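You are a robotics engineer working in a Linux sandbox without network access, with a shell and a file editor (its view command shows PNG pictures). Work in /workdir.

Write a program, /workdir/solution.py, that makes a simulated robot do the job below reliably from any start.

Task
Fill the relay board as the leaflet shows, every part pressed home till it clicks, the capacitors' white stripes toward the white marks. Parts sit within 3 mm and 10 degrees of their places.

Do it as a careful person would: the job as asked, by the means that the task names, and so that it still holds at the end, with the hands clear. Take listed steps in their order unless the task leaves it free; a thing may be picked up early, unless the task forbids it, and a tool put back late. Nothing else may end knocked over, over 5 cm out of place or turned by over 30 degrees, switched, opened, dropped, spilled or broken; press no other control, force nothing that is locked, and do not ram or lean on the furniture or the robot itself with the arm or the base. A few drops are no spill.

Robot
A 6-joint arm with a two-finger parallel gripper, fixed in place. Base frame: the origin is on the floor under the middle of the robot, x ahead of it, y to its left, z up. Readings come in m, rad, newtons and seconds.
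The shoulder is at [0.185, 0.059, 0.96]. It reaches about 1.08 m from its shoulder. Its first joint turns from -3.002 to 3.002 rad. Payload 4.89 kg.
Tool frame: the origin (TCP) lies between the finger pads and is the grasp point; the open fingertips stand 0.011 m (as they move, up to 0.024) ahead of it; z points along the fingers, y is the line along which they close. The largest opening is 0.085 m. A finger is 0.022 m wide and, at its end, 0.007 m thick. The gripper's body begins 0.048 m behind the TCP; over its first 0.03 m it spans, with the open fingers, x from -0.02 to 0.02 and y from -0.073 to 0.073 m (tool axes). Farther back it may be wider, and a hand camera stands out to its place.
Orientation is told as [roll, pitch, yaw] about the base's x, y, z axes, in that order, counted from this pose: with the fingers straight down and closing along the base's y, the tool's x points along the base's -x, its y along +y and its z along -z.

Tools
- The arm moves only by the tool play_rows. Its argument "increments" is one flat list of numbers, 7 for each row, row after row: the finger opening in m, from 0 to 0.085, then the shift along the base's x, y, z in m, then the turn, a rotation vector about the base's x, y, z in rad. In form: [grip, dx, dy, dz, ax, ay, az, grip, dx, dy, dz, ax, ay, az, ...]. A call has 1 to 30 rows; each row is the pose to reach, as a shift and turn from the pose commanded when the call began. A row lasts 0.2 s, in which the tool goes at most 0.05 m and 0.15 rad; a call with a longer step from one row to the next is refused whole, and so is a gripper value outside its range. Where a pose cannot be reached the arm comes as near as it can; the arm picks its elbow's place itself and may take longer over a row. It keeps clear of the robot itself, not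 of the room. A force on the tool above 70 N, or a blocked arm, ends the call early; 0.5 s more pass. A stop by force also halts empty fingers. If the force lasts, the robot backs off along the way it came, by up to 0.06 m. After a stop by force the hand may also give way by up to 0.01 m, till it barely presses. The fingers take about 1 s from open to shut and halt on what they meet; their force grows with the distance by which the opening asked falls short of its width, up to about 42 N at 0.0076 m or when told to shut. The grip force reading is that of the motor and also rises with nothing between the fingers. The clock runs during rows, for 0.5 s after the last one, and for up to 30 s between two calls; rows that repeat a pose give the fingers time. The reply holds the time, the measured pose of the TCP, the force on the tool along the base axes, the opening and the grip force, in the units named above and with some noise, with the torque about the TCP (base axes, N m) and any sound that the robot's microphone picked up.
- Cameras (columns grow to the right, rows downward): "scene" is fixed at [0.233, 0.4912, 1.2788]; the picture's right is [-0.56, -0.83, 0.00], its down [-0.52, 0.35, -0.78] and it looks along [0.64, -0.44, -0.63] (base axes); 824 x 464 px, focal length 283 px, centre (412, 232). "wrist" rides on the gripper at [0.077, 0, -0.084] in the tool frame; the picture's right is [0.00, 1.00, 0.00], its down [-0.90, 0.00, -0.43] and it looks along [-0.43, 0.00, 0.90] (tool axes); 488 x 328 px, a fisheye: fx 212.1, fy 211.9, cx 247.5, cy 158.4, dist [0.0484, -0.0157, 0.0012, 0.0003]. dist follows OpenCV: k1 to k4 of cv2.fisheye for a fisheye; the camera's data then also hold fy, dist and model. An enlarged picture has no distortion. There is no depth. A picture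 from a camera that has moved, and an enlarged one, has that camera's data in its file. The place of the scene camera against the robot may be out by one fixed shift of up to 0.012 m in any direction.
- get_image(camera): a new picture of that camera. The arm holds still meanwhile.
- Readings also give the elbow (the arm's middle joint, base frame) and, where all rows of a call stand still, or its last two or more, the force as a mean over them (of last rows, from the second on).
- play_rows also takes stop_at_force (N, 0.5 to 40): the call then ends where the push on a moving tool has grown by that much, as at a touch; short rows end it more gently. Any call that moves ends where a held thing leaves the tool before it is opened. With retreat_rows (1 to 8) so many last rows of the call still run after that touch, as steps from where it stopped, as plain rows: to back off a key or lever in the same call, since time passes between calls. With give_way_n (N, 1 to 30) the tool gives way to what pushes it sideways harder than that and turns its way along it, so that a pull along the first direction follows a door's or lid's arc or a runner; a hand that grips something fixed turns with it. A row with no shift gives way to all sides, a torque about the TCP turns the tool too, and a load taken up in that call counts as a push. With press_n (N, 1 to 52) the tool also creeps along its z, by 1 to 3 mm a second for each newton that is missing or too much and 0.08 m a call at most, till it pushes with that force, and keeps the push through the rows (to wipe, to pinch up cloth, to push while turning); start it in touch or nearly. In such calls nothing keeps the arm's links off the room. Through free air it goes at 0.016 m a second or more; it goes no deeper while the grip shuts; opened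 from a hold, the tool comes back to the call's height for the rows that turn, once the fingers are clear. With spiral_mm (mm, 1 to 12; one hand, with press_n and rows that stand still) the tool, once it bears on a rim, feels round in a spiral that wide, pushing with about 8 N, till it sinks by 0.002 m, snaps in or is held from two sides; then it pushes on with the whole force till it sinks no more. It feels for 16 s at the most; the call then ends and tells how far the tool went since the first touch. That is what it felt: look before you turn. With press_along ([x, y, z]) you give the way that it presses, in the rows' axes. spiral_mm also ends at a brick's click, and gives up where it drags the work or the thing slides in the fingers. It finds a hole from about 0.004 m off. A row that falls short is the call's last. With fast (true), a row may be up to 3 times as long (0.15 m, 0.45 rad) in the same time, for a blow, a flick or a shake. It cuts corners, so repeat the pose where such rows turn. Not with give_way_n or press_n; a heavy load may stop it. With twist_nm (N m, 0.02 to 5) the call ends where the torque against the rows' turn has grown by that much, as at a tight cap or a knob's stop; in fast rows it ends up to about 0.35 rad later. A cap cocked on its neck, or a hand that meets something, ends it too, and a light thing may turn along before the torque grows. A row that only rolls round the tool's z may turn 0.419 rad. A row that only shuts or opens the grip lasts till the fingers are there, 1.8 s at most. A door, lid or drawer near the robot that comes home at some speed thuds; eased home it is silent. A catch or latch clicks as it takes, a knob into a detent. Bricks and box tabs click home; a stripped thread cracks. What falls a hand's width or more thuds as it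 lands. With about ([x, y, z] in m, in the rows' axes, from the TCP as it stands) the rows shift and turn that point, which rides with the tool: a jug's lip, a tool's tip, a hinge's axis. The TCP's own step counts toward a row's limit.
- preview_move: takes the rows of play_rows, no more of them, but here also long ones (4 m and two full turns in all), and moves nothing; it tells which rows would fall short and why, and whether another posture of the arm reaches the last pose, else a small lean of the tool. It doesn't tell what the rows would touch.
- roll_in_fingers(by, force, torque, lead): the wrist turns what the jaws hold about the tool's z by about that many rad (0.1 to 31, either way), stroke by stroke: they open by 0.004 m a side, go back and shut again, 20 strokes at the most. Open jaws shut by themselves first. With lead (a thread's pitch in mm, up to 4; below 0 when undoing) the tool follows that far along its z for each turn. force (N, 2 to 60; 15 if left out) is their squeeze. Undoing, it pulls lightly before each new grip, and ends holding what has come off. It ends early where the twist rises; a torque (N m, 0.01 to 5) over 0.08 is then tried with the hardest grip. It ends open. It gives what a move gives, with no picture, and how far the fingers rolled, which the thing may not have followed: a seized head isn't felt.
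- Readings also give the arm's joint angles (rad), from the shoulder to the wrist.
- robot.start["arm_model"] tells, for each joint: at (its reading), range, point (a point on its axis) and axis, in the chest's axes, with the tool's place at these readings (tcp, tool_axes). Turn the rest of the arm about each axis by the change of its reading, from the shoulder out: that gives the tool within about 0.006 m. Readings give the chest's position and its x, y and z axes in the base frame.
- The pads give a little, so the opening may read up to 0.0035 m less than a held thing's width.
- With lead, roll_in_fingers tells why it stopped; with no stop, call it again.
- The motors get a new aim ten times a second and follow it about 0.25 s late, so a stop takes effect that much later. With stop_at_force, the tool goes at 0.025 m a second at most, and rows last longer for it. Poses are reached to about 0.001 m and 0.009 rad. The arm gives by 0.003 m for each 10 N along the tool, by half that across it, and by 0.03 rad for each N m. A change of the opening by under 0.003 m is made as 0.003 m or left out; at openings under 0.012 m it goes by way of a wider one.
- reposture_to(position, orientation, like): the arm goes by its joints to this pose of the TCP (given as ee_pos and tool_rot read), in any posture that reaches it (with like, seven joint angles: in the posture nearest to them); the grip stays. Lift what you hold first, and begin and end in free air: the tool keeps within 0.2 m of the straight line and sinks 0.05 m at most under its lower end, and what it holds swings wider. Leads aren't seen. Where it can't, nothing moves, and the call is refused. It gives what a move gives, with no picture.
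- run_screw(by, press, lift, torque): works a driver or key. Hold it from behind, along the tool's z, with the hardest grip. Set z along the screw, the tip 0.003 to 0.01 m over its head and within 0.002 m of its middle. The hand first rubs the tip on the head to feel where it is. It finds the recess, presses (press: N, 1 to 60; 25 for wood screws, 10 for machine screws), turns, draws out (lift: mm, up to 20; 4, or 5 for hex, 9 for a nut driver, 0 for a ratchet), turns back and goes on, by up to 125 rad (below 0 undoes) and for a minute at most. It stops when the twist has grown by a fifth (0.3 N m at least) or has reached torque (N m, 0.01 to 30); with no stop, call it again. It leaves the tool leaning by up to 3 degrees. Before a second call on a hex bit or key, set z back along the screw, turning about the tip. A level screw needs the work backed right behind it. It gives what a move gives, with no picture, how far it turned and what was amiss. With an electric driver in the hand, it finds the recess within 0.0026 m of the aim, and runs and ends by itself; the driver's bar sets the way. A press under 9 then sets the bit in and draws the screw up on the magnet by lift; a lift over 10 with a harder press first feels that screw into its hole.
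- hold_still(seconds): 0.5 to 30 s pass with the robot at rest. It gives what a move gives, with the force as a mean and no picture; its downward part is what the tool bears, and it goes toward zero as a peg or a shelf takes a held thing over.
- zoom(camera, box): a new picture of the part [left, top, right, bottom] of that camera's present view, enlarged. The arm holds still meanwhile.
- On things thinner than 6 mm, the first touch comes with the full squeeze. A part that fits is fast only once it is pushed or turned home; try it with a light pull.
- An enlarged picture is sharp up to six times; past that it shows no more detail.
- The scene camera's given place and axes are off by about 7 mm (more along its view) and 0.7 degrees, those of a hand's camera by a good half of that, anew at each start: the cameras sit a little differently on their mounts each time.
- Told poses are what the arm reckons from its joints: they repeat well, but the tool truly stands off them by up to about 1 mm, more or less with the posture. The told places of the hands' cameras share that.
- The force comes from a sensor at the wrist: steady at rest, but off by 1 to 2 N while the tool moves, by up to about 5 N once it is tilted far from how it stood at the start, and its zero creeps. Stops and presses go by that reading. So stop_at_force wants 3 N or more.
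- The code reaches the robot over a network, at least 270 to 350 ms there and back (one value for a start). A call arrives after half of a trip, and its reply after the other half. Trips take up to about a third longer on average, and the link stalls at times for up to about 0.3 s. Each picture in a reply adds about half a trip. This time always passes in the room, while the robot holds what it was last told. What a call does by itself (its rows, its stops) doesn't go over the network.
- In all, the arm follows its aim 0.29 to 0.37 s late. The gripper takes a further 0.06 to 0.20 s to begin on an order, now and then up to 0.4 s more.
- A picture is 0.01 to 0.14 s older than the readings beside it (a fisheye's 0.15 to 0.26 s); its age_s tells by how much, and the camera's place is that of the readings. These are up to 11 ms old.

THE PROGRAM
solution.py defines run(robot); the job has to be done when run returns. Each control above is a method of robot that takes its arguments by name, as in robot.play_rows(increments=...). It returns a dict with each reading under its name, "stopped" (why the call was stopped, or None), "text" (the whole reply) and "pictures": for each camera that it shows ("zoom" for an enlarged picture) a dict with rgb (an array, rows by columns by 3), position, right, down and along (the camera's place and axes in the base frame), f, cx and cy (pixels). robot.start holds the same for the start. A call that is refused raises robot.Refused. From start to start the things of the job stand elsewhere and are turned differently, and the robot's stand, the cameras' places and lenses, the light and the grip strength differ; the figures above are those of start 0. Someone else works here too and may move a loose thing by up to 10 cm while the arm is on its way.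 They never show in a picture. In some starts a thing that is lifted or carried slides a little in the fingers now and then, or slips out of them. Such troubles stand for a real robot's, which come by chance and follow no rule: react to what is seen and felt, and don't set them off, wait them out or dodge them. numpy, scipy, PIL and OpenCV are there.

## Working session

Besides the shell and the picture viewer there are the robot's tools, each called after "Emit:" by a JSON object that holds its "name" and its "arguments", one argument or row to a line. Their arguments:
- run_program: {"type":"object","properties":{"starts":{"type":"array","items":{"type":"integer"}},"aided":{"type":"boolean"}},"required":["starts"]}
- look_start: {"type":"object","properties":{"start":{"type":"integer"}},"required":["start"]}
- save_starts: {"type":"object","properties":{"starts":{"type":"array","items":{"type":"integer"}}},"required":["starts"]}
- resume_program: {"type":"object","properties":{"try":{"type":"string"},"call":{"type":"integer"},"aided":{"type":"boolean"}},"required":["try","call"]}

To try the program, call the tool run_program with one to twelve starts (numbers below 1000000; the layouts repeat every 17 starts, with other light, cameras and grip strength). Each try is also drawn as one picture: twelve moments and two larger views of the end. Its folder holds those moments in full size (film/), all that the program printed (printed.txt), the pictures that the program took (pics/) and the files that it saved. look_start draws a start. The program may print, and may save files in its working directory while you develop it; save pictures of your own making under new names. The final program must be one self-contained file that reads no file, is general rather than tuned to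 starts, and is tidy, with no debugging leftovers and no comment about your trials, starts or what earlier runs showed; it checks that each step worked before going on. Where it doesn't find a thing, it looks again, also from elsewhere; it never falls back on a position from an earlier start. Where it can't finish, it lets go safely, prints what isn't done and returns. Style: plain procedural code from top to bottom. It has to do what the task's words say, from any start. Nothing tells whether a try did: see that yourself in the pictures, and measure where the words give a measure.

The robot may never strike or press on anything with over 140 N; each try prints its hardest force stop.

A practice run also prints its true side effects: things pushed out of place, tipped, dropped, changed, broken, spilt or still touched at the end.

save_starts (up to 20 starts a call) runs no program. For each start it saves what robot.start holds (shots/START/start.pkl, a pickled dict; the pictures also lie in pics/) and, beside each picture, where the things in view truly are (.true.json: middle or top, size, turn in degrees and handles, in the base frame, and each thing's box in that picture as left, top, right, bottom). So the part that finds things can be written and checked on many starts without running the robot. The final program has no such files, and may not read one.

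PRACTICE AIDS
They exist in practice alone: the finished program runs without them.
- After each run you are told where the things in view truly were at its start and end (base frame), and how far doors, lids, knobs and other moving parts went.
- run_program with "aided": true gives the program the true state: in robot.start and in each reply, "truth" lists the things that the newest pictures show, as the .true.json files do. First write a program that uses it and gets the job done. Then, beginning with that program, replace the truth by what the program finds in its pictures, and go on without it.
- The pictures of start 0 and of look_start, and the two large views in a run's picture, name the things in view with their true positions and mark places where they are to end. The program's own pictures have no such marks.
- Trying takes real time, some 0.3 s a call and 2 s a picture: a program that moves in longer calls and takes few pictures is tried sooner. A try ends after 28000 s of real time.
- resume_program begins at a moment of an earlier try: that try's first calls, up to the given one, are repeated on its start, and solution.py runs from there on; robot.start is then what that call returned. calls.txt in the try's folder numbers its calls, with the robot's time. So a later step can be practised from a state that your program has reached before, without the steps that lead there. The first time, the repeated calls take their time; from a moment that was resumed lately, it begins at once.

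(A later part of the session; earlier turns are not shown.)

```bash
cd /workdir && cat src/j_plan.py
```

```text
# ---------------------------------------------------------------- choosing a grip

def pad_face(part, across):
    """For fingers that close along this axis: the part's width, its middle, and the points that a pad may cover."""
    low, high = part.low.copy(), part.high.copy()
    if abs(across[2]) > 0.5:
        lowest = part.form.lows[:, 2] == part.form.low[2]
        low = np.r_[np.minimum(part.form.lows[lowest].min(0)[:2], -3), part.form.low[2]]
        high[:2] = -low[:2]
        first, second = X * high[0], Y * high[1]
    else:
        side = np.cross(across, Z)
        first, second = side * (4 if part.barrel else abs(side) @ high), Z * (high[2] - low[2]) / 2
    width = 2 * high[0] if part.barrel and abs(across[2]) < 0.5 else abs(across) @ (high - low)
    a, b = np.meshgrid(*(span(-1, 1, 2 / np.linalg.norm(v)) for v in (first, second)))
    return width, (low + high) / 2, a.reshape(-1, 1) * first + b.reshape(-1, 1) * second


def grips(part, at):
    """The ways to hold a part that lies at a pose: tool poses in the part's frame, widths, and merits.

    Grips like those that have failed at this place are left out.
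    """
    up, tools, widths, merits = at[2, :3], [np.zeros((0, 4, 4))], [[]], [[]]
    for across in [*(turn(Z * a * DEG) @ X for a in range(0, 360, 15 if part.barrel else 90)), Z, -Z]:
        width, middle, face = pad_face(part, across)
        if abs(across @ up) > 0.55 or width > 70:
            continue
        top = Z if abs(across[2]) < 0.5 else unit(up * (X + Y))
        for lean in range(-180, 180, 15 if up[2] > 0.9 or top is not Z else 5):
            ahead = -turn(across * lean * DEG) @ top
            if ahead @ up > -0.5:
                continue
            side = np.cross(across, ahead)
            x, z = face @ side, face @ ahead
            shift, depth = (a.ravel() for a in np.meshgrid(np.arange(-9, 10, 3), np.arange(5, 31, 1.5) + z.min()))
            covered = (abs(x - shift[:, None]) < 11) & (z < depth[:, None])
            count = covered.sum(1)
            off_centre = np.linalg.norm((covered @ face)[:, :2], axis=1) / (count + 1)
            good = (count >= 9) & (depth < z.max() + 4)
            poses = np.tile(pose(middle, np.array([side, across, ahead]).T), (good.sum(), 1, 1))
            poses[:, :3, 3] += np.outer(shift, side)[good] + np.outer(depth - fingertip(width), ahead)[good]
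            tools.append(poses)
            widths.append(np.full(good.sum(), width))
            merits.append((np.sqrt(np.minimum(count / 60, 1)) - 0.015 * off_centre - 0.004 * abs(shift)
                           - 0.002 * (depth - z.min()) - 0.6 * abs(across @ up) - 0.3 * abs(across[2]))[good])
    choices = Record(tools=np.vstack(tools), widths=np.concatenate(widths), merits=np.concatenate(merits))
    return chosen(choices, untried(part, at @ choices.tools))


def untried(part, tools):
    """Which of these tool poses are unlike those that have been tried on the part in vain."""
    fresh = np.ones(len(tools), bool)
    for tried in part.tried:
        apart = np.linalg.norm(tools[:, :3, 3] - tried[:3, 3], axis=1) > 30
        fresh &= apart | ((tools * tried)[:, :3, :3].sum((1, 2)) < 1 + 2 * np.cos(28 * DEG))
    return fresh


def chosen(choices, index):
    return Record(**{name: values[index] for name, values in vars(choices).items()})


def fit_for_setting(choices):
    """Those grips with which a part can be set into a socket; best where the camera then sees it well."""
    lean = np.arccos(np.clip(-choices.tools[:, 2, 2], -1, 1)) / DEG
    camera_low = choices.tools[:, 2, 0] < -0.1
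    cost = np.where(lean < 25, 0.02 * lean, 0.5 + 0.012 * abs(lean - 52) * ~camera_low) + 0.4 * camera_low
    return chosen(Record(tools=choices.tools, widths=choices.widths, merits=choices.merits - cost),
                  (lean < 56) & (abs(choices.tools[:, 2, 1]) < 0.1))


def fit_for_laying(choices, at):
    """The same grips, best where the hand stands upright."""
    return Record(tools=choices.tools, widths=choices.widths,
                  merits=choices.merits - 0.8 * (choices.tools[:, :3, 2] @ at[2, :3] + 1))


def way_up(tools):
    """The steepest direction in which open fingers can leave what is between them."""
    across = tools[..., :3, 1]
    return unit(Z - across * across[..., 2:])


def can_grip(tools, widths, spare, heights):
    """Whether the hand can come down to these poses with its fingers so much wider, and close them there."""
    free = has_room(tools, widths + spare, heights)
    free[free] = has_room(tools[free], widths[free], heights)
    raised = tools[free]
    raised[:, :3, 3] += 25 * way_up(raised)
    free[free] = has_room(raised, widths[free] + spare, heights)
    return free


def batches(choices):
    """The grips in lots, the best first."""
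    order = np.argsort(-choices.merits)
    return (chosen(choices, order[i:i + 250]) for i in range(0, len(order), 250))


def best_leg(kind, choices, at, goals, heights):
    """The best grip that has room both where the part lies and at one of the goals; None if none has."""
    for spare in (12, 6):
        for batch in batches(choices):
            batch = chosen(batch, can_grip(at @ batch.tools, batch.widths, spare, heights))
            merits = np.array([np.where(can_grip(goal @ batch.tools, batch.widths, 7, heights), batch.merits
                                        - 0.02 * abs(posture(goal @ batch.tools)[0][:, 3]), -np.inf) for goal in goals])
            if np.isfinite(merits).any():
                goal, best = np.unravel_index(merits.argmax(), merits.shape)
                return Record(kind=kind, grip=batch.tools[best], opening=min(batch.widths[best] + spare, 85),
                              goal=goals[goal])
    return None


def socket_goals(part):
    return [world.board @ part.socket @ way for way in part.ways if way[2, 2] > 0]


def pocket_goals(part):
    """The part's poses in the free pockets of the foam blocks."""
    goals = [world.foams[side] @ pose([x, y, 18], turn(Z * a)) for side, x, y in part.pockets for a in (0, np.pi)]
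    return [goal for goal in goals if all(np.linalg.norm(middle_of(p) - goal[:3, 3]) > 45
                                          for p in loose_parts() if p is not part)]


def free_places(near, heights):
    """Free places on the table, clear of its front edge and of the leaflet; the handiest first."""
    places = grid(world.table, np.arange(-440, 441, 20), np.arange(-160, 141, 20), 0).reshape(-1, 3)
    places = places[above(heights[2], places[:, None]) > -1]
    cost = np.linalg.norm(places - near, axis=1) + 0.3 * np.linalg.norm(places - world.board[:3, 3], axis=1)
    result = []
    for place in places[np.argsort(cost)]:
        if all(np.linalg.norm(place - known) > 35 for known in result):
            result.append(place)
    return result


def onward_grip(part, up, goals, heights):
    """The best grip with which a part that rests on the table with this axis up can be set into one of the goals."""
    level = resting(part, up, 0, 0 * Z)
    choices = fit_for_setting(grips(part, level))
    clear = carried(level @ choices.tools, HAND_POINTS[0])[..., 2].min(1) > 7
    for finger in finger_poses(level @ choices.tools, choices.widths):
        clear &= carried(finger, FINGER_POINTS[0])[..., 2].min(1) > 1.5
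    for batch in batches(chosen(choices, clear)):
        good = np.any([can_grip(goal @ batch.tools, batch.widths, 7, heights) for goal in goals], 0)
        if good.any():
            return chosen(batch, good.argmax())
    return None


def laying_grips(part, heights, yaws):
    """Grips that have room where the part lies. Those that are askew by a yaw turn it into line as they close."""
    for yaw in yaws:
        at = pose(middle_of(part), turn(Z * yaw * DEG)) @ pose(-middle_of(part)) @ part.at
        for batch in batches(fit_for_laying(grips(part, at), at)):
            batch = chosen(batch, has_room(at @ batch.tools, batch.widths, heights))
            if yaw and len(batch.tools):
                x, y, z = carried(inverse(at @ batch.tools) @ part.at, part.skin).T
                batch.widths = 2 * (abs(y) * (abs(x) < 13) * (z < fingertip(batch.widths) + 2)).max(0) + 2
                batch = chosen(batch, batch.widths < 76)
            batch = chosen(batch, can_grip(at @ batch.tools, batch.widths, 6, heights))
            if len(batch.tools):
                yield at, batch


def laying_leg(part, up, onward, places, heights, yaws):
    """A leg that lays the part on one of the places with this axis up, turned so that the onward grip has room."""
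    spots = []
    for place in places[:25]:
        rests = np.array([resting(part, up, heading * DEG, place) for heading in range(0, 360, 15)])
        good = np.ones(len(rests), bool) if onward is None else can_grip(
            rests @ onward.tools, np.full(len(rests), onward.widths), 16, heights)
        good &= np.roll(good, 1) & np.roll(good, -1)
        spots += [rests[good][::1 + good.sum() // 8]] if good.any() else []
        if len(spots) == 4:
            break
    for at, batch in laying_grips(part, heights, yaws):
        batch = chosen(batch, batch.tools[:, :3, 2] @ up < -0.55)
        for rests in spots if len(batch.tools) else []:
            leg = best_leg("table", batch, at, rests, heights)
            if leg:
                leg.grip = inverse(part.at) @ at @ leg.grip
                return leg
    return None


def resting_ways(part):
    """Axes that may point up when the part is laid down; those nearest to how it lies now come first."""
    up = part.at[2, :3]
    sides = [turn(Z * a * DEG) @ unit(up * (X + Y) + 1e-3 * X) for a in (0, 50, -50)] if part.barrel else [X, -X, Y, -Y]
    return sorted((way for way in sides + [Z] * (not part.pockets) if way @ up > -0.3), key=lambda way: -way @ up)


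def tips_down():
    """Tool poses, leaning and spun every way, and openings with which a fingertip rests on the origin."""
    angles = [(heading, lean, spin) for lean in (0, 15, 30, 38, 44, 50, 56) for spin in range(0, 360, 15)
              for heading in range(0, 360, 5 if lean > 15 else 30 if lean else 360)]
    axes, tools, widths = Rotation.from_euler("ZYZ", angles, degrees=True).as_matrix() @ DOWN, [], []
    for opening, first, last in ((0, -7.5, 7.5), (85, 42.5, 50), (85, -50, -42.5)):
        poses = np.tile(pose(), (len(axes), 1, 1))
        poses[:, :3, :3] = axes
        tips = carried(poses, corners([-11, first, fingertip(opening)], [11, last, fingertip(opening)]))
        lowest = tips[..., 2:] < tips[..., 2:].min(1, keepdims=True) + 4
        poses[:, :3, 3] = -(tips * lowest).sum(1) / lowest.sum(1) * (X + Y) - tips.min(1) * Z
        tools.append(poses[abs(axes[:, 2, 1] + 0.15 * np.sign(first)) < (0.16 if opening else 2)])
        widths += [opening] * len(tools[-1])
    return Record(tools=np.vstack(tools), widths=np.array(widths))


def pusher(part, hands, shifts, heights, with_part):
    """The squarest of these hands that fits close behind a part and can follow it by the shifts, as a leg."""
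    ahead, points = unit(shifts[0]), apply(part.at, part.skin)
    square = abs(np.cross(ahead, Z) @ hands.tools[:, :3, :2]).max(1)
    order = np.argsort(2 * np.arccos(square.clip(0, 1)) + np.arccos(-hands.tools[:, 2, 2].clip(-1, 1)))
    hands = chosen(hands, order[np.unique(np.geomspace(1, len(order), 400).astype(int)) - 1])
    tail = middle_of(part) + ahead * ((points - middle_of(part)) @ ahead).min()
    for tail[2] in np.arange(points[:, 2].min() + 2.5, points[:, 2].max() - 5, 5):
        for gap in (5, 10, 15, 22, 30, 40):
            free = Record(tools=pose(tail - gap * ahead) @ hands.tools, widths=hands.widths)
            free = chosen(free, untried(part, free.tools) & has_room(free.tools, free.widths, with_part, 0, 0.05))
            free = chosen(free, has_room(pose(45 * Z) @ free.tools, free.widths, with_part, 9, 0.05))
            for shift in shifts[::2]:
                free = chosen(free, has_room(pose(shift) @ free.tools, free.widths, heights, 0, 0.05))
            if len(free.tools):
                return Record(kind="push", grip=inverse(part.at) @ free.tools[0], opening=free.widths[0],
                              goal=shifted(part.at, shifts[-3] + (gap - 5) * ahead))
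    return None


def pushing_leg(part, heights, anyhow=False):
    """A leg that pushes the part to where it can be gripped, or, if anyhow, to where the hand has more room."""
    choices, with_part, hands = grips(part, part.at), height_map(things()), tips_down()
    choices = chosen(choices, np.random.default_rng(0).permutation(len(choices.tools))[:400])
    core, over = apply(part.at, 0.6 * part.skin + 0.4 * part.middle), middle_of(part) + 4 * Z
    lots = np.array_split(np.arange(len(hands.tools)), 20)
    near = np.concatenate([has_room(pose(over) @ hands.tools[i], hands.widths[i], heights, 0, 0.05) for i in lots])

    def room(shift):
        return has_room(pose(over + shift + 8 * Z) @ hands.tools[::11], hands.widths[::11], heights).sum()

    for far in (35, 70, 110, 150) if near.any() else ():
        for end in sorted((far * slanted(a * DEG, np.pi / 2) for a in range(0, 360, 15)), key=room, reverse=True):
            shifts = np.outer(np.arange(5, far + 11, 5), unit(end))
            if above(heights[0], core + shifts[:, None]).min() < -3.5 or not on_table(over + shifts[-1], 40):
                continue
            good = [can_grip(shifted(part.at, shift) @ choices.tools, choices.widths, 12, heights)
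                    for shift in shifts[[-1, -4]]]
            if np.all(good, 0).sum() > 5 or anyhow and room(end) > room(0):
                leg = pusher(part, chosen(hands, near), shifts, heights, with_part)
                if leg:
                    return leg
    return None


def plan(part, heights):
    """The next leg of a part's way: into its socket, into a foam pocket, or to a better place on the table."""
    setting, places, options = fit_for_setting(grips(part, part.at)), free_places(middle_of(part), heights), []
    for number, up in enumerate(resting_ways(part)):
        for kind, goals in (("socket", socket_goals(part)), ("pocket", pocket_goals(part))):
            leg = best_leg(kind, setting, part.at, goals, heights) if goals and number == 0 else None
            onward = onward_grip(part, up, goals, heights) if goals and not leg else None
            if onward:
                options.append((up, onward))
                leg = laying_leg(part, up, onward, places, heights, (0,))
            if leg:
                return leg
    yaws = 8, -8, 16, -16, 26, -26, 36, -36
    legs = (laying_leg(part, up, onward, places, heights, yaws) for up, onward in options[:2])
    return next(filter(None, legs), None) or pushing_leg(part, heights)
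```

```bash
cd /workdir && cat src/k_handle.py
```

```text
# ---------------------------------------------------------------- picking up and setting down

def between_pads(hold, part):
    """The pose in the tool's frame that closing pads give to a part: centred, and square to them."""
    true = nearest_side(part, hold[1, :3])
    middle = pad_face(part, true)[1]
    squared = pose(axes=hold[:3, :3] @ turn(np.cross(true, hold[1, :3])))
    return shifted(squared, apply(hold, middle) * (X + Z) - apply(squared, middle))


def way_out(part, heights):
    """The shortest level shift after which nothing is above the held part."""
    shifts = np.array([far * slanted(a * DEG, np.pi / 2) for far in (0, 4, 8, 12, 17, 23) for a in range(0, 360, 15)])
    free = above(heights[0], apply(part.at, part.skin) + shifts[:, None]) > -3
    free &= has_room(pose(1.5 * Z + arm.aim[:3, 3], arm.aim[:3, :3]) + [pose(s) - pose() for s in shifts], arm.width,
                     heights, margin=0)
    return shifts[free.argmax()]


def come_over(part, leg):
    """Bring the fingers over a part and see that it still lies there. Gives the pose to go down to."""
    arm.opening = leg.opening
    up = Z if leg.kind == "push" else way_up(part.at @ leg.grip)
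    travel(shifted(part.at @ leg.grip, 45 * up), clear_heights(), rest=3)
    if leg.kind != "push":
        view = picture(middle_of(part), part.form.radius + 18)
        others = in_the_way(things(but=part), middle_of(part), part.form.radius + 5, [view])
        seen = refine(part.form, part.at, [view], (2.1, 1.4, 1, 0.7), FIRM, others)
        share = edge_support(part.form, seen, [view], others)[0]
        note("before grip", share, twist_between(part.at, seen) * [1, 1, 1, 57, 57, 57], at=seen)  #DBG
        if share < 0.33:
            raise Trouble("it is no longer where it was")
        part.at = seen
    return part.at @ leg.grip


def let_go(opening):
    """Open the fingers, and draw them off upward."""
    if arm.held:
        arm.held.at, arm.held = arm.tool @ arm.hold, None
    if opening != arm.opening:
        set_fingers(opening)
    move(shifted(arm.aim, 40 * way_up(arm.aim)), 15, 0)


def pick_up(part, leg, heights):
    target = come_over(part, leg)
    touched = feel(target, 5, start=shifted(target, 38 * way_up(target)))
    if distance(arm.tool, target) > 4:
        note("touched", touched, arm.tool[2, 3] - target[2, 3], arm.force)  #DBG
        arm.aim = arm.tool
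        let_go(leg.opening)
        raise Trouble("the fingers didn't get down to it")
    if touched:
        move(shifted(arm.aim, 0.5 * way_up(target)))
    set_fingers(0)
    width = pad_face(part, nearest_side(part, leg.grip[:3, 1]))[0]
    note("gripped", width, arm.width, arm.force, twist_between(target, arm.tool) * [1, 1, 1, 57, 57, 57])  #DBG
    if not -4.5 < arm.width - width < 3:
        let_go(leg.opening)
        raise Trouble("the fingers didn't close on it")
    arm.held, arm.hold, arm.taken_at = part, between_pads(inverse(arm.tool) @ part.at, part), arm.tool
    out = way_out(part, heights)
    if out.any() and abs(part.at[2, 2]) < 0.7:
        note("way out", out)  #DBG
        feel(shifted(arm.aim, out + 0.5 * Z), 8)
        arm.taken_at = arm.tool


def put_down(tool):
    """Lower the held part from above this tool pose until it rests, and let it go."""
    travel(shifted(tool, 12 * Z), clear_heights())
    feel(shifted(tool, -4 * Z), 4, 3)
    note("laid", arm.tool[2, 3] - tool[2, 3], arm.force)  #DBG
    let_go(arm.width + 8)


def push(part, leg):
    """Push a part over the table with a fingertip."""
    target, shift = come_over(part, leg), (leg.goal - part.at)[:3, 3]
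    touched = feel(target, 4, 3, shifted(target, 38 * Z))
    note("push touch", touched, arm.tool[2, 3] - target[2, 3], arm.force)  #DBG
    if not touched:
        touched = feel(shifted(target, shift + 6 * unit(shift)), 10, 5)
        note("shoved", touched, (arm.tool - target)[:3, 3], arm.force)  #DBG
        part.at = shifted(part.at, (arm.tool - target)[:3, 3] * (X + Y) - 6 * unit(shift))
        move(shifted(arm.aim, -5 * unit(shift)), 15, 0)
    move(shifted(arm.aim, 45 * Z), 15, 0)


# ---------------------------------------------------------------- setting a part in

def hold_give(view, slide, spin, sight):
    """Stiffness of a held part against sliding and turning between the pads, and against moving along the sight."""
    across = np.outer(arm.hold[1, :3], arm.hold[1, :3])
    toward = unit(apply(inverse(arm.tool @ arm.hold), view.camera[:3, 3]) - arm.held.middle)
    return np.block([[slide * np.eye(3) + 2 * across + sight * np.outer(toward, toward), 0 * across],
                     [0 * across, 3e4 * (np.eye(3) - across) + spin * across]])


def slid_fit(view, others, shifts, degrees):
    """The best fit of the held part from poses to which it may have slid between the pads, with its support."""
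    form, prior, pads, fits = arm.held.form, arm.tool @ arm.hold, (fingertip(arm.width) - 8) * Z, []
    for x, z, a in np.array(np.meshgrid(shifts, shifts, degrees)).reshape(3, -1).T:
        at = arm.tool @ pose(pads + [x, 0, z], turn(Y * a * DEG)) @ pose(-pads) @ arm.hold
        at = refine(form, at, [view], (1.9, 1.3, 0.8, 0.5, 0.4), hold_give(view, 0.05, 200, 0), others, prior)
        fits.append((edge_support(form, at, [view], others, 0.6)[0] - 0.003 * angle(at, prior) / DEG, at))
    return max(fits, key=lambda fit: fit[0])


def check_hold(doubt):
    """Look at the held part. It is taken to have slid if that fits the picture better by more than the doubt."""
    part, middle = arm.held, apply(arm.tool @ arm.hold, arm.held.middle)
    view = picture(middle, part.form.radius + 10)
    others = in_the_way(things(but=part), middle, part.form.radius, [view])
    before = arm.tool @ arm.hold  #DBG
    if part.name == "capacitor":
        arm.hold = inverse(arm.tool) @ striped(arm.tool @ arm.hold, [view], others)[0]
    at = refine(part.form, arm.tool @ arm.hold, [view], (1, 0.6, 0.4), hold_give(view, 2, 4500, 5), others)
    support = unslid = edge_support(part.form, at, [view], others, 0.6)[0]
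    trail = [support]  #DBG
    for enough, shifts, degrees in ((0.62, (-2, 2), (-5, 0, 5)), (0.45, (-5, 0, 5), (-20, -10, 0, 10, 20))):
        if support < enough:
            better, slid = slid_fit(view, others, shifts, degrees)
            trail += [better]  #DBG
            if better > support + doubt:
                support, at = better, slid
    if part.name == "capacitor":
        at = striped(at, [view], others)[0]
    note("hold", np.array(trail), twist_between(before, at) * [1, 1, 1, 57, 57, 57], at=at)  #DBG
    if unslid + support < 0.66:
        raise Trouble("it doesn't sit in the fingers as it should")
    arm.hold = inverse(arm.tool) @ at


def check_host(form, at, goal):
    """Fit the board or a foam block to a view taken from close above a goal on it."""
    view, give = picture(goal[:3, 3], 75), np.diag([0.5] * 3 + [3e5, 3e5, 2e4])
    others = [*((p.coarse, p.at) for p in world.parts if p.at is not None and p is not arm.held
                and distance(p.at, arm.tool) < 200), (arm.held.coarse, arm.tool @ arm.hold)]
    for wide in ((), (7, 5, 3)):
        seen = refine(form, at, [view], (*wide, 2, 1.4, 1, 0.7, 0.5), give, others)
        support = edge_support(form, seen, [view], others, 0.6)[0]
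        note("host", support, twist_between(at, seen) * [1, 1, 1, 1000, 1000, 1000], at=seen)  #DBG
        if support > 0.3:
            return seen
    raise Trouble("its place isn't where it was")


def line_up(part, leg, doubt):
    """Bring the held part over its goal and look at both. Gives the goal as it is seen from there."""
    side = None if leg.kind == "socket" else part.pockets[0][0]
    form, host = (BOARD, world.board) if side is None else (FOAMS[side], world.foams[side])
    hover = shifted(leg.goal, (part.depth + 8) * Z) @ inverse(arm.hold)
    if distance(arm.aim, hover) < 30 and angle(arm.aim, hover) < 0.3:
        move(hover, 10, 3)
    else:
        travel(hover, clear_heights(), rest=3)
    check_hold(doubt)
    seen = check_host(form, host, leg.goal)
    goal = seen @ inverse(host) @ leg.goal
    if side is not None:
        world.foams[side], leg.goal = seen, goal
    elif distance(goal, leg.goal) > 2.5:
        shift_board(seen)
        leg.goal = goal
    heights = height_map(things(but=part), (1, 5, 41))
    if not has_room((shifted(goal, 2.5 * Z) @ inverse(arm.hold))[None], arm.width, heights, 0, 0)[0]:
        raise Trouble("as it sits in the fingers there is no room to set it in")
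    return goal


def gap_to(goal):
    """How far the held part stands above its goal."""
    return (arm.tool @ arm.hold)[2, 3] - goal[2, 3]


def press(part, goal):
    """Try the held part in its socket. If it enters, push on till it clicks and bears on its seat.

    The arm gives, so it aims beyond the seat. A stop that comes just before the click leaves the hand pulling.
    """
    clicks, tool = arm.clicks, goal @ inverse(arm.hold)
    try:
        stopped = feel(shifted(tool, (part.depth - 7) * Z), 16, 2.5, shifted(tool, (part.depth + 3) * Z))
        note("tried", apply(inverse(goal), (arm.tool @ arm.hold)[:3, 3]), arm.force, stopped, arm.clicks - clicks)  #DBG
        if gap_to(goal) < part.depth - 1.5 or part.name == "capacitor":
            for beyond in (8, 15):
                stopped = feel(shifted(tool, -beyond * Z), 36, 2)
                note("pushed", apply(inverse(goal), (arm.tool @ arm.hold)[:3, 3]), arm.force, stopped, arm.clicks - clicks)  #DBG
                if stopped or arm.clicks > clicks or gap_to(goal) < 1 and arm.force[2] > 20:
                    break
        if stopped and arm.clicks > clicks:
            feel(shifted(arm.aim, -7 * Z), 14, 2)
            note("seated", apply(inverse(goal), (arm.tool @ arm.hold)[:3, 3]), arm.force)  #DBG
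    finally:
        if arm.clicks > clicks:
            part.at, part.home = goal, True
    return part.home


def set_in(part, leg):
    """Push the held part into its socket till it clicks, or into a pocket of the foam, and let it go.

    Upside down, the heat sink goes in without a click, and a knob or the cover doesn't go in at all.
    """
    bottomed, hollow = False, part.name == "heat sink"
    for attempt, aside in enumerate((0, 0, 0.9, -0.9)):
        goal = line_up(part, leg, 0.02 if attempt else 0.1)
        aimed = shifted(goal, aside * np.cross((goal @ inverse(arm.hold))[:3, 1], Z))
        if leg.kind == "socket":
            done = press(part, aimed)
        else:
            tool = aimed @ inverse(arm.hold)
            feel(shifted(tool, -2 * Z), 6, 2.5, shifted(tool, (part.depth + 3) * Z))
            note("pushed", apply(inverse(goal), (arm.tool @ arm.hold)[:3, 3]), arm.force, 0)  #DBG
            done = gap_to(goal) < part.depth / 2
        gap, strain = gap_to(goal), max(0, arm.tool[2, 3] - arm.aim[2, 3])
        if strain > 3:
            move(shifted(arm.aim, (strain - 1.5) * Z), 5, 0)
            note("relaxed", arm.force)  #DBG
        if done:
            let_go(arm.width + 8)
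            part.at = goal
            return
        stuck = feel(shifted(arm.aim, (part.depth + 7 - max(gap, 0)) * Z), 30)
        note("lifted", stuck, arm.force)  #DBG
        if stuck:
            let_go(arm.width + 8)
            raise Trouble("it sticks in its socket without having clicked")
        bottomed = bottomed or gap < 2
        if bottomed and hollow:
            break
    if not part.pockets and bottomed == hollow:
        arm.hold = arm.hold @ part.ways[1]
        raise Trouble("it doesn't click; it may be upside down")
    raise Trouble("it didn't go in")
```

```bash
cd /workdir && cat src/g_arm.py && cat src/h_room.py | sed -n 1,400p | grep -n "def lose" -A12; grep -n "def lose" -A10 src/*.py; cat dev/t66.py
```

```text
# ---------------------------------------------------------------- moving the arm

DOWN = np.diag([-1.0, 1, -1])
JOINT_LOW, JOINT_HIGH = np.array([-2.9, -1.6, 0.15, -1.1, 0.35, -3.0]), np.array([2.9, 1.9, 2.8, 4.7, 2.8, 3.0])
arm = Record(robot=None, shoulder=None, aim=None, tool=None, opening=85.0, width=85.0, force=None, clicks=0,
             rests=0, held=None, hold=None, taken_at=None)


class Trouble(Exception):
    """A step didn't work."""


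def take(reply):
    axes = Rotation.from_euler("xyz", reply["tool_rot"]).as_matrix() @ DOWN
    arm.tool, arm.width = pose(1000 * np.array(reply["ee_pos"]), axes), 1000 * reply["gripper_width"]
    arm.force, sounds = np.array(reply["wrist_force"]), str(reply.get("heard"))
    arm.clicks += "snap" in sounds or "click" in sounds
    seated = [part for part in world.parts if part.home]
    if "pop" in sounds and seated:
        min(seated, key=lambda part: distance(part.at, arm.tool)).home = False


def posture(tools):
    """For tool poses: base turn, wrist pitch, wrist roll and tool spin, and the wrist's place in the arm's plane."""
    wrist = tools[..., :3, 3] - 242 * tools[..., :3, 2] - arm.shoulder
    out = np.sqrt(np.maximum(wrist[..., 0] ** 2 + wrist[..., 1] ** 2 - 134 ** 2, 1))
    base = np.arctan2(wrist[..., 1], wrist[..., 0]) - np.arctan2(134, out)
    m = turn(-base[..., None] * Z) @ tools[..., :3, :3] @ DOWN
    pitch = np.arctan2(m[..., 0, 2], m[..., 2, 2])
    angles = np.stack([base, pitch, -np.arcsin(m[..., 1, 2].clip(-1, 1)), np.arctan2(m[..., 1, 0], m[..., 1, 1])], -1)
    return angles, out - 100 * np.cos(pitch), wrist[..., 2] + 100 * np.sin(pitch)


def arm_links(tools, margin):
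    """Whether the joints reach these tool poses with a margin, and points along the wrist and forearm."""
    angles, out, up = posture(tools)
    base, pitch, roll, spin = angles.T
    elbow = np.arccos(np.clip((out ** 2 + up ** 2 - 425 ** 2 - 392 ** 2) / (2 * 425 * 392), -1, 1))
    lift = np.arctan2(out, up) - np.arctan2(392 * np.sin(elbow), 425 + 392 * np.cos(elbow))
    joints = np.c_[base, lift, elbow, lift + elbow - pitch, np.pi / 2 - roll, -spin]
    links = [np.c_[out - back * np.sin(lift + elbow), np.full(len(out), side), up - back * np.cos(lift + elbow)]
             for back, side in ((0, 140), (0, 65), (0, 0), (90, 0), (180, 0))]
    points = np.einsum("nij,knj->nki", turn(base[:, None] * Z), links) + arm.shoulder
    return ((joints > JOINT_LOW + margin) & (joints < JOINT_HIGH - margin)).all(1), points


def eased(count):
    """Shares of a way for rows that start and stop gently, and are never longer than 1 / count."""
    if count <= 1:
        return np.ones(1)
    rows = int(np.ceil(count)) + 3
    speeds = np.minimum(np.minimum(np.arange(rows) + 1, rows - np.arange(rows)) / 3, 1)
    return np.cumsum(speeds) / speeds.sum()


def line(a, b, step=45):
    shift, spin = b[:3, 3] - a[:3, 3], turn_between(a, b)
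    return [pose(a[:3, 3] + s * shift, turn(s * spin) @ a[:3, :3])
            for s in eased(max(distance(a, b) / step, angle(a, b) / 0.125))]


def swing(a, b, step):
    """A straight way between two poses on which the wrist's joints turn evenly."""
    start, end = posture(a)[0], posture(b)[0]

    def between(share):
        angles = start + share * (end - start)
        axes = turn(angles[0] * Z) @ Rotation.from_euler("YXZ", angles[1:]).as_matrix() @ DOWN
        return pose(a[:3, 3] + share * (b[:3, 3] - a[:3, 3]), axes)

    spin = max(angle(between(s), between(s + 0.1)) for s in np.arange(10) / 10) * 10
    return [between(s) for s in eased(max(distance(a, b) / step, spin / 0.122))]


def play(poses, **options):
    """One call of rows. Gives why it stopped early, or None."""
    rows = [[arm.opening / 1000, *(p[:3, 3] - arm.aim[:3, 3]) / 1000, *turn_between(arm.aim, p)] for p in poses]
    width = arm.width
    try:
        reply = arm.robot.play_rows(increments=[float(value) for row in rows for value in row], **options)
    except arm.robot.Refused as refusal:
        raise Trouble(f"a move was refused ({refusal})") from refusal
    take(reply)
    arm.aim, arm.rests = (arm.tool, 0) if reply["stopped"] else (poses[-1], arm.rests)
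    if arm.held and (arm.width < width - 4 or "left the tool" in str(reply["stopped"])):
        if not arm.held.home:
            lose(arm.held, arm.tool[:3, 3])
        arm.held = None
        raise Trouble("it slipped out of the fingers")
    return reply["stopped"]


def follow(path, rest=1):
    """Go through free air along these poses, and rest there for some rows."""
    path = path + path[-1:] * rest
    while path:
        count = next((i for i, p in enumerate(path[:30]) if angle(arm.aim, p) > 2.0), 30)
        stopped = play(path[:count])
        path = path[count:]
        if stopped:
            raise Trouble(f"the arm was {stopped}")
    miss = twist_between(arm.aim, arm.tool)
    if np.linalg.norm(miss[:3]) > 12 or np.linalg.norm(miss[3:]) > 0.06:
        note("short", miss, posture(arm.aim)[0], _D.joints)  #DBG
        arm.aim, arm.rests = arm.tool, 0
        raise Trouble("the arm fell short")
    if rest > 1:
        arm.rests += 1
        arm.aim = nudged(arm.aim, miss / min(arm.rests, 4))


def move(target, step=45, rest=1):
    follow(line(arm.aim, target, step), rest)


def feel(target, force, step=4.5, start=None):
    """Go slowly to a pose, by way of start if given, until the force grows by so much. Gives whether it did."""
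    path = [] if start is None else line(arm.aim, start, 3)
    start = arm.aim if start is None else start
    count = int(np.clip(np.ceil(distance(start, target) / step), 1, 29 - len(path)))
    shift, spin = (target - start)[:3, 3], turn_between(start, target)
    path += [pose(start[:3, 3] + s * shift, turn(s * spin) @ start[:3, :3]) for s in np.arange(1, count + 1) / count]
    return bool(play(path + [target], stop_at_force=force))


def set_fingers(opening):
    arm.opening = float(np.clip(opening, 0, 85))
    play([arm.aim] * 2)


src/f_find.py:250:def lose(part, near):
src/f_find.py-251-    """Forget how a part lies; it is to be looked for near this point."""
src/f_find.py-252-    part.at, part.last_seen = None, near
src/f_find.py-253-
src/f_find.py-254-
src/f_find.py-255-def likely_poses(part, colour, views, near=None, fallen=True):
src/f_find.py-256-    """Merits and poses, the best first, at which the views may show a part: near a point, or anywhere.
src/f_find.py-257-
src/f_find.py-258-    A fallen part may also lie on the board and on what stands there.
src/f_find.py-259-    """
src/f_find.py-260-    area = (world.table @ pose([0, 90, 0]), (590, 290)) if near is None else (pose(near), (150, 150))
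from lib import *
L=loadrun(sys.argv[1]); ims=[]
for c in map(int,sys.argv[2:]):
    i=min(range(len(L['views'])),key=lambda i:abs(L['views'][i]['call']-c)); v=getview(L,i)
    ev=[e for e in L['log'] if e['call']>=L['views'][i]['call'] and e.get('at') is not None]
    ims.append(label(cv2.resize(draw(v,[]),(390,390),interpolation=cv2.INTER_AREA),str(L['views'][i]['call'])))
while len(ims)%4: ims.append(ims[0]*0)
cv2.imwrite('v/a.png',np.vstack([np.hstack(ims[i:i+4]) for i in range(0,len(ims),4)])[...,::-1])
```

```bash
cd /workdir && export OMP_NUM_THREADS=1 OPENBLAS_NUM_THREADS=1; sed -n '155,172p' runs/035_start6006/calls.txt | cut -c1-150; ls runs/035_start6006/pics | sed -n '1,200p' | tr '\n' ' ' | cut -c1-2500
```

```text
155 508.0 s play_rows
156 508.3 s zoom
157 519.1 s play_rows
158 523.1 s play_rows
159 523.4 s zoom
160 527.8 s play_rows
161 530.2 s play_rows
162 534.1 s play_rows
163 540.5 s play_rows
164 545.7 s play_rows
165 546.0 s zoom
166 551.0 s play_rows
167 553.8 s play_rows
168 554.1 s zoom
169 569.4 s play_rows
170 574.0 s play_rows
171 578.5 s play_rows
172 580.7 s play_rows
000_scene.json 000_scene.png 000_wrist.json 000_wrist.png 001_scene.json 001_scene.png 004_zoom.json 004_zoom.png 006_zoom.json 006_zoom.png 009_zoom.json 009_zoom.png 011_zoom.json 011_zoom.png 014_zoom.json 014_zoom.png 016_zoom.json 016_zoom.png 019_zoom.json 019_zoom.png 022_zoom.json 022_zoom.png 024_zoom.json 024_zoom.png 027_zoom.json 027_zoom.png 030_zoom.json 030_zoom.png 033_zoom.json 033_zoom.png 037_zoom.json 037_zoom.png 040_zoom.json 040_zoom.png 042_zoom.json 042_zoom.png 045_zoom.json 045_zoom.png 048_zoom.json 048_zoom.png 052_zoom.json 052_zoom.png 056_zoom.json 056_zoom.png 064_zoom.json 064_zoom.png 065_zoom.json 065_zoom.png 073_zoom.json 073_zoom.png 076_zoom.json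 076_zoom.png 079_zoom.json 079_zoom.png 081_zoom.json 081_zoom.png 086_zoom.json 086_zoom.png 097_zoom.json 097_zoom.png 101_zoom.json 101_zoom.png 103_zoom.json 103_zoom.png 109_zoom.json 109_zoom.png 110_zoom.json 110_zoom.png 118_zoom.json 118_zoom.png 121_zoom.json 121_zoom.png 125_zoom.json 125_zoom.png 131_zoom.json 131_zoom.png 132_zoom.json 132_zoom.png 140_zoom.json 140_zoom.png 143_zoom.json 143_zoom.png 147_zoom.json 147_zoom.png 156_zoom.json 156_zoom.png 160_zoom.json 160_zoom.png 164_zoom.json 164_zoom.png 170_zoom.json 170_zoom.png 171_zoom.json 171_zoom.png 179_zoom.json 179_zoom.png 183_zoom.json 183_zoom.png 185_zoom.json 185_zoom.png 187_zoom.json 187_zoom.png 191_zoom.json 191_zoom.png 194_zoom.json 194_zoom.png 201_zoom.json 201_zoom.png 204_zoom.json 204_zoom.png 211_zoom.json 211_zoom.png 214_zoom.json 214_zoom.png 221_zoom.json 221_zoom.png 224_zoom.json 224_zoom.png 231_zoom.json 231_zoom.png 234_zoom.json 234_zoom.png 241_zoom.json 241_zoom.png 244_zoom.json 244_zoom.png 251_zoom.json 251_zoom.png 254_zoom.json 254_zoom.png 261_zoom.json 261_zoom.png 264_zoom.json 264_zoom.png 271_zoom.json 271_zoom.png 274_zoom.json 274_zoom.png 281_zoom.json 281_zoom.png 284_zoom.json 284_zoom.png 291_zoom.json 291_zoom.png 294_zoom.json 294_zoom.png 300_zoom.json 300_zoom.png 304_zoom.json 304_zoom.png 310_zoom.json 310_zoom.png 313_zoom.json 313_zoom.png 320_zoom.json 320_zoom.png 323_zoom.json 323_zoom.png 330_zoom.json 330_zoom.png 333_zoom.json 333_zoom.png 339_zoom.json 339_zoom.png 342_zoom.json 342_zoom.png 346_zoom.json 346_zoom.png 351_zoom.json 351_zoom.png 352_zoom.json 352_zoom.png 359_zoom.json 359_zoom.png 361_zoom.json 361_zoom.png 363_zoom.json 363_zoom.png 369_zoom.json 369_zoom.png 370_zoom.json 370_zoom.png 377_zoom.json 377_zoom.png 379_zoom.j
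```

```bash
cd /workdir && export OMP_NUM_THREADS=1 OPENBLAS_NUM_THREADS=1; python3 dev/t66.py 035_start6006 149 159 165 168 177 369 374 376; ls -la v/a.png; sed -n 215,330p src/f_find.py; cat src/h_room.py
```

```text
-rw-r--r-- 1 agent agent 1380432 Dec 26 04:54 v/a.png
    for part in world.parts:
        if part.home:
            part.at = at @ inverse(world.board) @ part.at
    world.board = at


def find_leaflet(views):
    turns = np.arange(-30, 31, 3) * DEG
    spot, _ = find_rectangles(views, "paper", world.table @ pose([0, 240, 0]), (120, 100), (421, 70, 20), turns,
                              [(BOARD, world.board)], 5)[0]
    fits = [spot @ pose([x, -35, 0], turn(-29.7 * DEG * X)) for x in (-12, 0, 12)]
    fits = [refine(LEAFLET, at, views, (14, 9, 5, 3, 2), level_give(at)) for at in fits]
    world.leaflet = max(fits, key=lambda at: edge_support(LEAFLET, at, views, reach=3)[1])


def find_foam(side, views):
    """Find the left (0) or the right (1) foam block."""
    near, form = world.table @ pose([560 * side - 280, 0, 0]), FOAMS[side]
    spot, _ = find_rectangles(views, "pink", near, (150, 150), (196, 124, 18), np.arange(-40, 41, 4) * DEG, step=4)[0]
    world.foams[side] = refine(form, spot, views, (7, 4, 2.5, 1.5, 1), level_give(spot))


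def colour_spots(part, colour, views, frame, reach, known, most=1):
    """Places within reach of a frame's origin where a patch of the part's size stands out, and by how much."""
    size = np.sort(part.high - part.low)[::-1]
    turns = span(0, np.pi, 15 * DEG) if size[0] > 60 else [0]
    footprint = (*(size[:2] if size[0] > 60 else [np.sqrt(size[0] * size[1])] * 2), 0.7 * size[2])
    found = find_rectangles(views, colour, frame, reach, footprint, turns, known, most=most)
    return [(spot[:3, 3], contrast) for spot, contrast in found if contrast > 0.15]


def middle_of(part):
    return apply(part.at, part.middle)


def lose(part, near):
    """Forget how a part lies; it is to be looked for near this point."""
    part.at, part.last_seen = None, near


def likely_poses(part, colour, views, near=None, fallen=True):
    """Merits and poses, the best first, at which the views may show a part: near a point, or anywhere.

    A fallen part may also lie on the board and on what stands there.
    """
    area = (world.table @ pose([0, 90, 0]), (590, 290)) if near is None else (pose(near), (150, 150))
    known, fits = things(), []
    spots = colour_spots(part, colour, views, *area, known, 5)
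    for height in (17, 29, 41) if fallen else ():
        spots += colour_spots(part, colour, views, world.board @ pose(height * Z), (145, 100), known)
    for place, contrast in spots:
        ground = max(ground_under(place), place, key=lambda point: point[2])
        seen = views_of(ground + 12 * Z, views, known)
        if seen and contrast > 0.35 * max(spot[1] for spot in spots) and on_table(place, 0):
            starts = lying_near(part, place) + (lying_near(part, ground) if ground[2] > place[2] + 5 else [])
            others = in_the_way(known, ground + 12 * Z, part.form.radius + 5, seen)
            score, at = best_fit(part, starts, seen, others, tilts=(3000, 300))
            fits.append((score + contrast, at))
    return sorted(fits, key=lambda fit: -fit[0])


def find_parts(parts, views):
    """Give each of these parts the place in the views that suits it best, if there is one."""
    for group in ([p for p in parts if p.colour not in PALE], *([p for p in parts if p.colour == c] for c in PALE)):
        fits = [(merit, name, at) for name, part in {p.name: p for p in group}.items()
                for merit, at in likely_poses(part, part.colour, views, fallen=False)]
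        for score, name, at in sorted(fits, key=lambda fit: -fit[0]):
            part = next((p for p in group if p.name == name and p.at is None), None)
            if part and score > 0.6 and all(np.linalg.norm(apply(at, part.middle) - middle_of(p)) > 14
                                            for p in world.parts if p.at is not None):
                part.at = at
    for view in views:
        view.maps = {}


def fit_closely(part, views):
    """Fit a part to close views of the place where it is thought to be.

    Gives its score, its lead over the other ways round, and the share of its edges that each view bears out.
    """
    known, ground = things(but=part), ground_under(middle_of(part))
    ground[2] = max(ground[2], middle_of(part)[2] - 19)
    spots = colour_spots(part, part.colour, views, pose(ground), (22, 22), known)
    place = ground_under(spots[0][0]) if spots else ground
    others = in_the_way(known, middle_of(part), part.form.radius + 10, views)

    def better(so_far, starts, tilt=3000):
        fit = best_way(part, best_fit(part, starts, views, others, (tilt, 10))[1], views, others)
        return so_far if so_far and so_far[1] > fit[1] else fit

    standing = [shifted(goal, 3 * Z) for goal in socket_goals(part)[:2] + pocket_goals(part)
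                if np.linalg.norm(goal[:3, 3] - place) < 40]
    at, score, lead = better(None, [part.at, *standing, *lying_near(part, place)])
    if score < 1.1 or rested(part, at) is at:
        at, score, lead = better((at, score, lead), propped(part, at) + propped(part, levelled(part, at)))
    if spots and score < (0.7 if len(views) < 3 else 0.9):
        at, score, lead = better((at, score, lead), tumbled(part, spots[0][0], views, others), 10)
    if part.name == "capacitor":
        at, lead = striped(at, views, others)
    part.at = min((rested(part, at) @ way for way in part.ways), key=lambda way: angle(way, part.at))
    singly = [refine(part.form, at, [view], (1.4, 0.8), FIRM, others) for view in views]
    return score, lead, np.median([edge_support(part.form, a, [view], others)[0] for a, view in zip(singly, views)])


# ---------------------------------------------------------------- keeping clear

CELL, CORNER, CELLS = 1.5, np.array([100.0, -1000.0]), (900, 1340)


def height_map(present, growth=(3, 11, 55)):
    """Heights of the table and of these things on it, each grown sideways for fingers, hand and arm."""
    heights = np.full(CELLS, world.table[2, 3], np.float32)
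    for form, at in [(WALL, world.table), *present]:
        back = inverse(at)
        for solid in form.solids:
            box = (apply(at, corners(solid.low, solid.high))[:, :2] - CORNER) / CELL
            (x0, y0), (x1, y1) = np.clip([box.min(0) - 1, box.max(0) + 2], 0, CELLS).astype(int)
            xy = np.mgrid[x0:x1, y0:y1].reshape(2, -1).T * CELL + CORNER
            grown = Record(lows=solid.low[None], highs=solid.high[None], barrels=[solid.barrel])
            drop = cast(grown, apply(back, np.c_[xy, np.full(len(xy), 2000)]), -back[:3, 2], -0.2)
            heights[x0:x1, y0:y1] = np.maximum(heights[x0:x1, y0:y1], 2000 - drop.reshape(x1 - x0, y1 - y0))
    return [cv2.dilate(heights, np.ones((n, n), np.uint8)) for n in growth]


def height_at(heights, points):
    cells = np.clip((points[..., :2] - CORNER) / CELL + 0.5, 0, np.array(CELLS) - 1).astype(int)
    return heights[cells[..., 0], cells[..., 1]]


def above(heights, points):
    """For each set of points, how far the lowest one is above the map."""
    return (points[..., 2] - height_at(heights, points)).min(-1)


def carried(tools, points):
    return points @ tools[:, :3, :3].transpose(0, 2, 1) + tools[:, None, :3, 3]


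def has_room(tools, opening, heights, spare=0, margin=0.13):
    """Whether the arm reaches each of these poses with nothing in the hand's way.

    With spare, that much more must be free below it, and the fingers keep farther off too.
    """
    free, links = arm_links(tools, margin)
    free &= above(heights[2], links) > 55
    fingers = finger_poses(tools, opening)
    for on_finger, on_hand in zip(FINGER_POINTS, HAND_POINTS):
        for finger in fingers:
            free[free] = above(heights[bool(spare)], carried(finger[free], on_finger)) > (spare or 1.3)
        free[free] = above(heights[1], carried(tools[free], on_hand)) > 6 + spare
    return free


def column(tool, level):
    """Poses from this one up to a level, drawn toward the robot where the arm would be too short for them."""
    tools = np.array(line(tool, shifted(tool, Z * max(0, level - tool[2, 3])), 30))
    angles, out, up = posture(tools)
    excess = np.maximum(out - np.sqrt(np.maximum(812 ** 2 - up ** 2, 0)), 0)
    tools[:, :3, 3] -= (excess * slanted(angles[:, 0], np.full(len(tools), np.pi / 2))).T
    return list(tools), list(tools[excess > 4])


def route(origin, target, heights, spare):
    """The lowest free way between two poses: up, across and down. None if there is none."""
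    for rise in (0, 12, 24, 36, 50, 70, 100, 140, 190, 250, 320):
        (up, bent_up), (down, bent_down) = (column(p, min(origin[2, 3], target[2, 3]) + rise) for p in (origin, target))
        across = swing(up[-1], down[-1], 30 if arm.held and spare else 45 if spare else 15)
        check = [p for a, b in zip(up[-1:] + across, across) for p in line(a, b, 20)[1::2] or [b]]
        check = np.array(bent_up + up[-1:] + check + bent_down)
        if arm.held and above(heights[bool(spare)], carried(check @ arm.hold, arm.held.skin)).min() < 7:
            continue
        if has_room(check, max(arm.opening, arm.width), heights, spare, 0).all():
            return up + across + down[-2::-1] + [target]
    return None


def halfway(tool, heights):
    """A stop, leaning like this pose, that has free ways to it and to the waiting pose; and the room to spare."""
    home, inward = waiting_pose(), posture(tool)[0][0] + np.pi
    places = [(tool + home)[:3, 3] / 2 * (X + Y) + home[2, 3] * Z]
    places += [np.r_[tool[:2, 3], home[2, 3] - lower] + 130 * slanted(inward + turned * DEG, np.pi / 2)
               for turned in (0, 45, -45, 90, -90, 180) for lower in (100, 0)]
    for spare in (9, 0):
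        for stop in (pose(place, tool[:3, :3]) for place in places):
            if route(tool, stop, heights, spare) and route(stop, home, heights, 9):
                note('halfway', spare, [np.allclose(p, stop[:3, 3]) for p in places].index(True))  #DBG
                return stop, spare
    note('halfway', 'none', 0)  #DBG
    return home, 9


def find_way(target, heights):
    """A free way from where the arm is: direct if there is one, else by way of stops. None if there is none."""
    direct = route(arm.aim, target, heights, 9)
    if direct:
        return direct
    (first, leaving), (last, arriving) = halfway(arm.aim, heights), halfway(target, heights)
    for stops in ([first], [last], [first, last], [first, waiting_pose(), last]):
        spares = [leaving] + [9] * (len(stops) - 1) + [arriving]
        pieces = [route(a, b, heights, spare) for a, b, spare in zip([arm.aim] + stops, stops + [target], spares)]
        if all(pieces):
            return sum(pieces, [])
    return None


def travel(target, heights, rest=1):
    path = find_way(target, heights)
    if path is None:
        raise Trouble("there is no free way")
    follow(path, rest)


def waiting_pose():
    return pose(apply(world.table, [0, -130, 240]), DOWN)


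def air(height):
    """A layer over the table that the hand keeps out of while things in it may be unknown."""
    return shape([block("air", 0, 150, 0, 1400, 700, height)], 999), world.table


def clear_heights():
    return height_map([*things(but=arm.held), air(40)])


def withdraw():
    """Take the hand up and back to where it waits; by the joints if the arm finds no straight way."""
    try:
        travel(waiting_pose(), clear_heights())
    except Trouble:
        play(line(arm.aim, shifted(arm.aim, Z * np.clip(waiting_pose()[2, 3] - arm.aim[2, 3], 1, 200)), 20))
        note("reposture")  #DBG
        try:
            take(arm.robot.reposture_to(position=(waiting_pose()[:3, 3] / 1000).tolist(), orientation=[0, 0, 0],
                                        like=list(arm.robot.start["joint angles"])))
        except arm.robot.Refused as refusal:
            raise Trouble("the arm is stuck") from refusal
        arm.aim, arm.rests = arm.tool, 0
```

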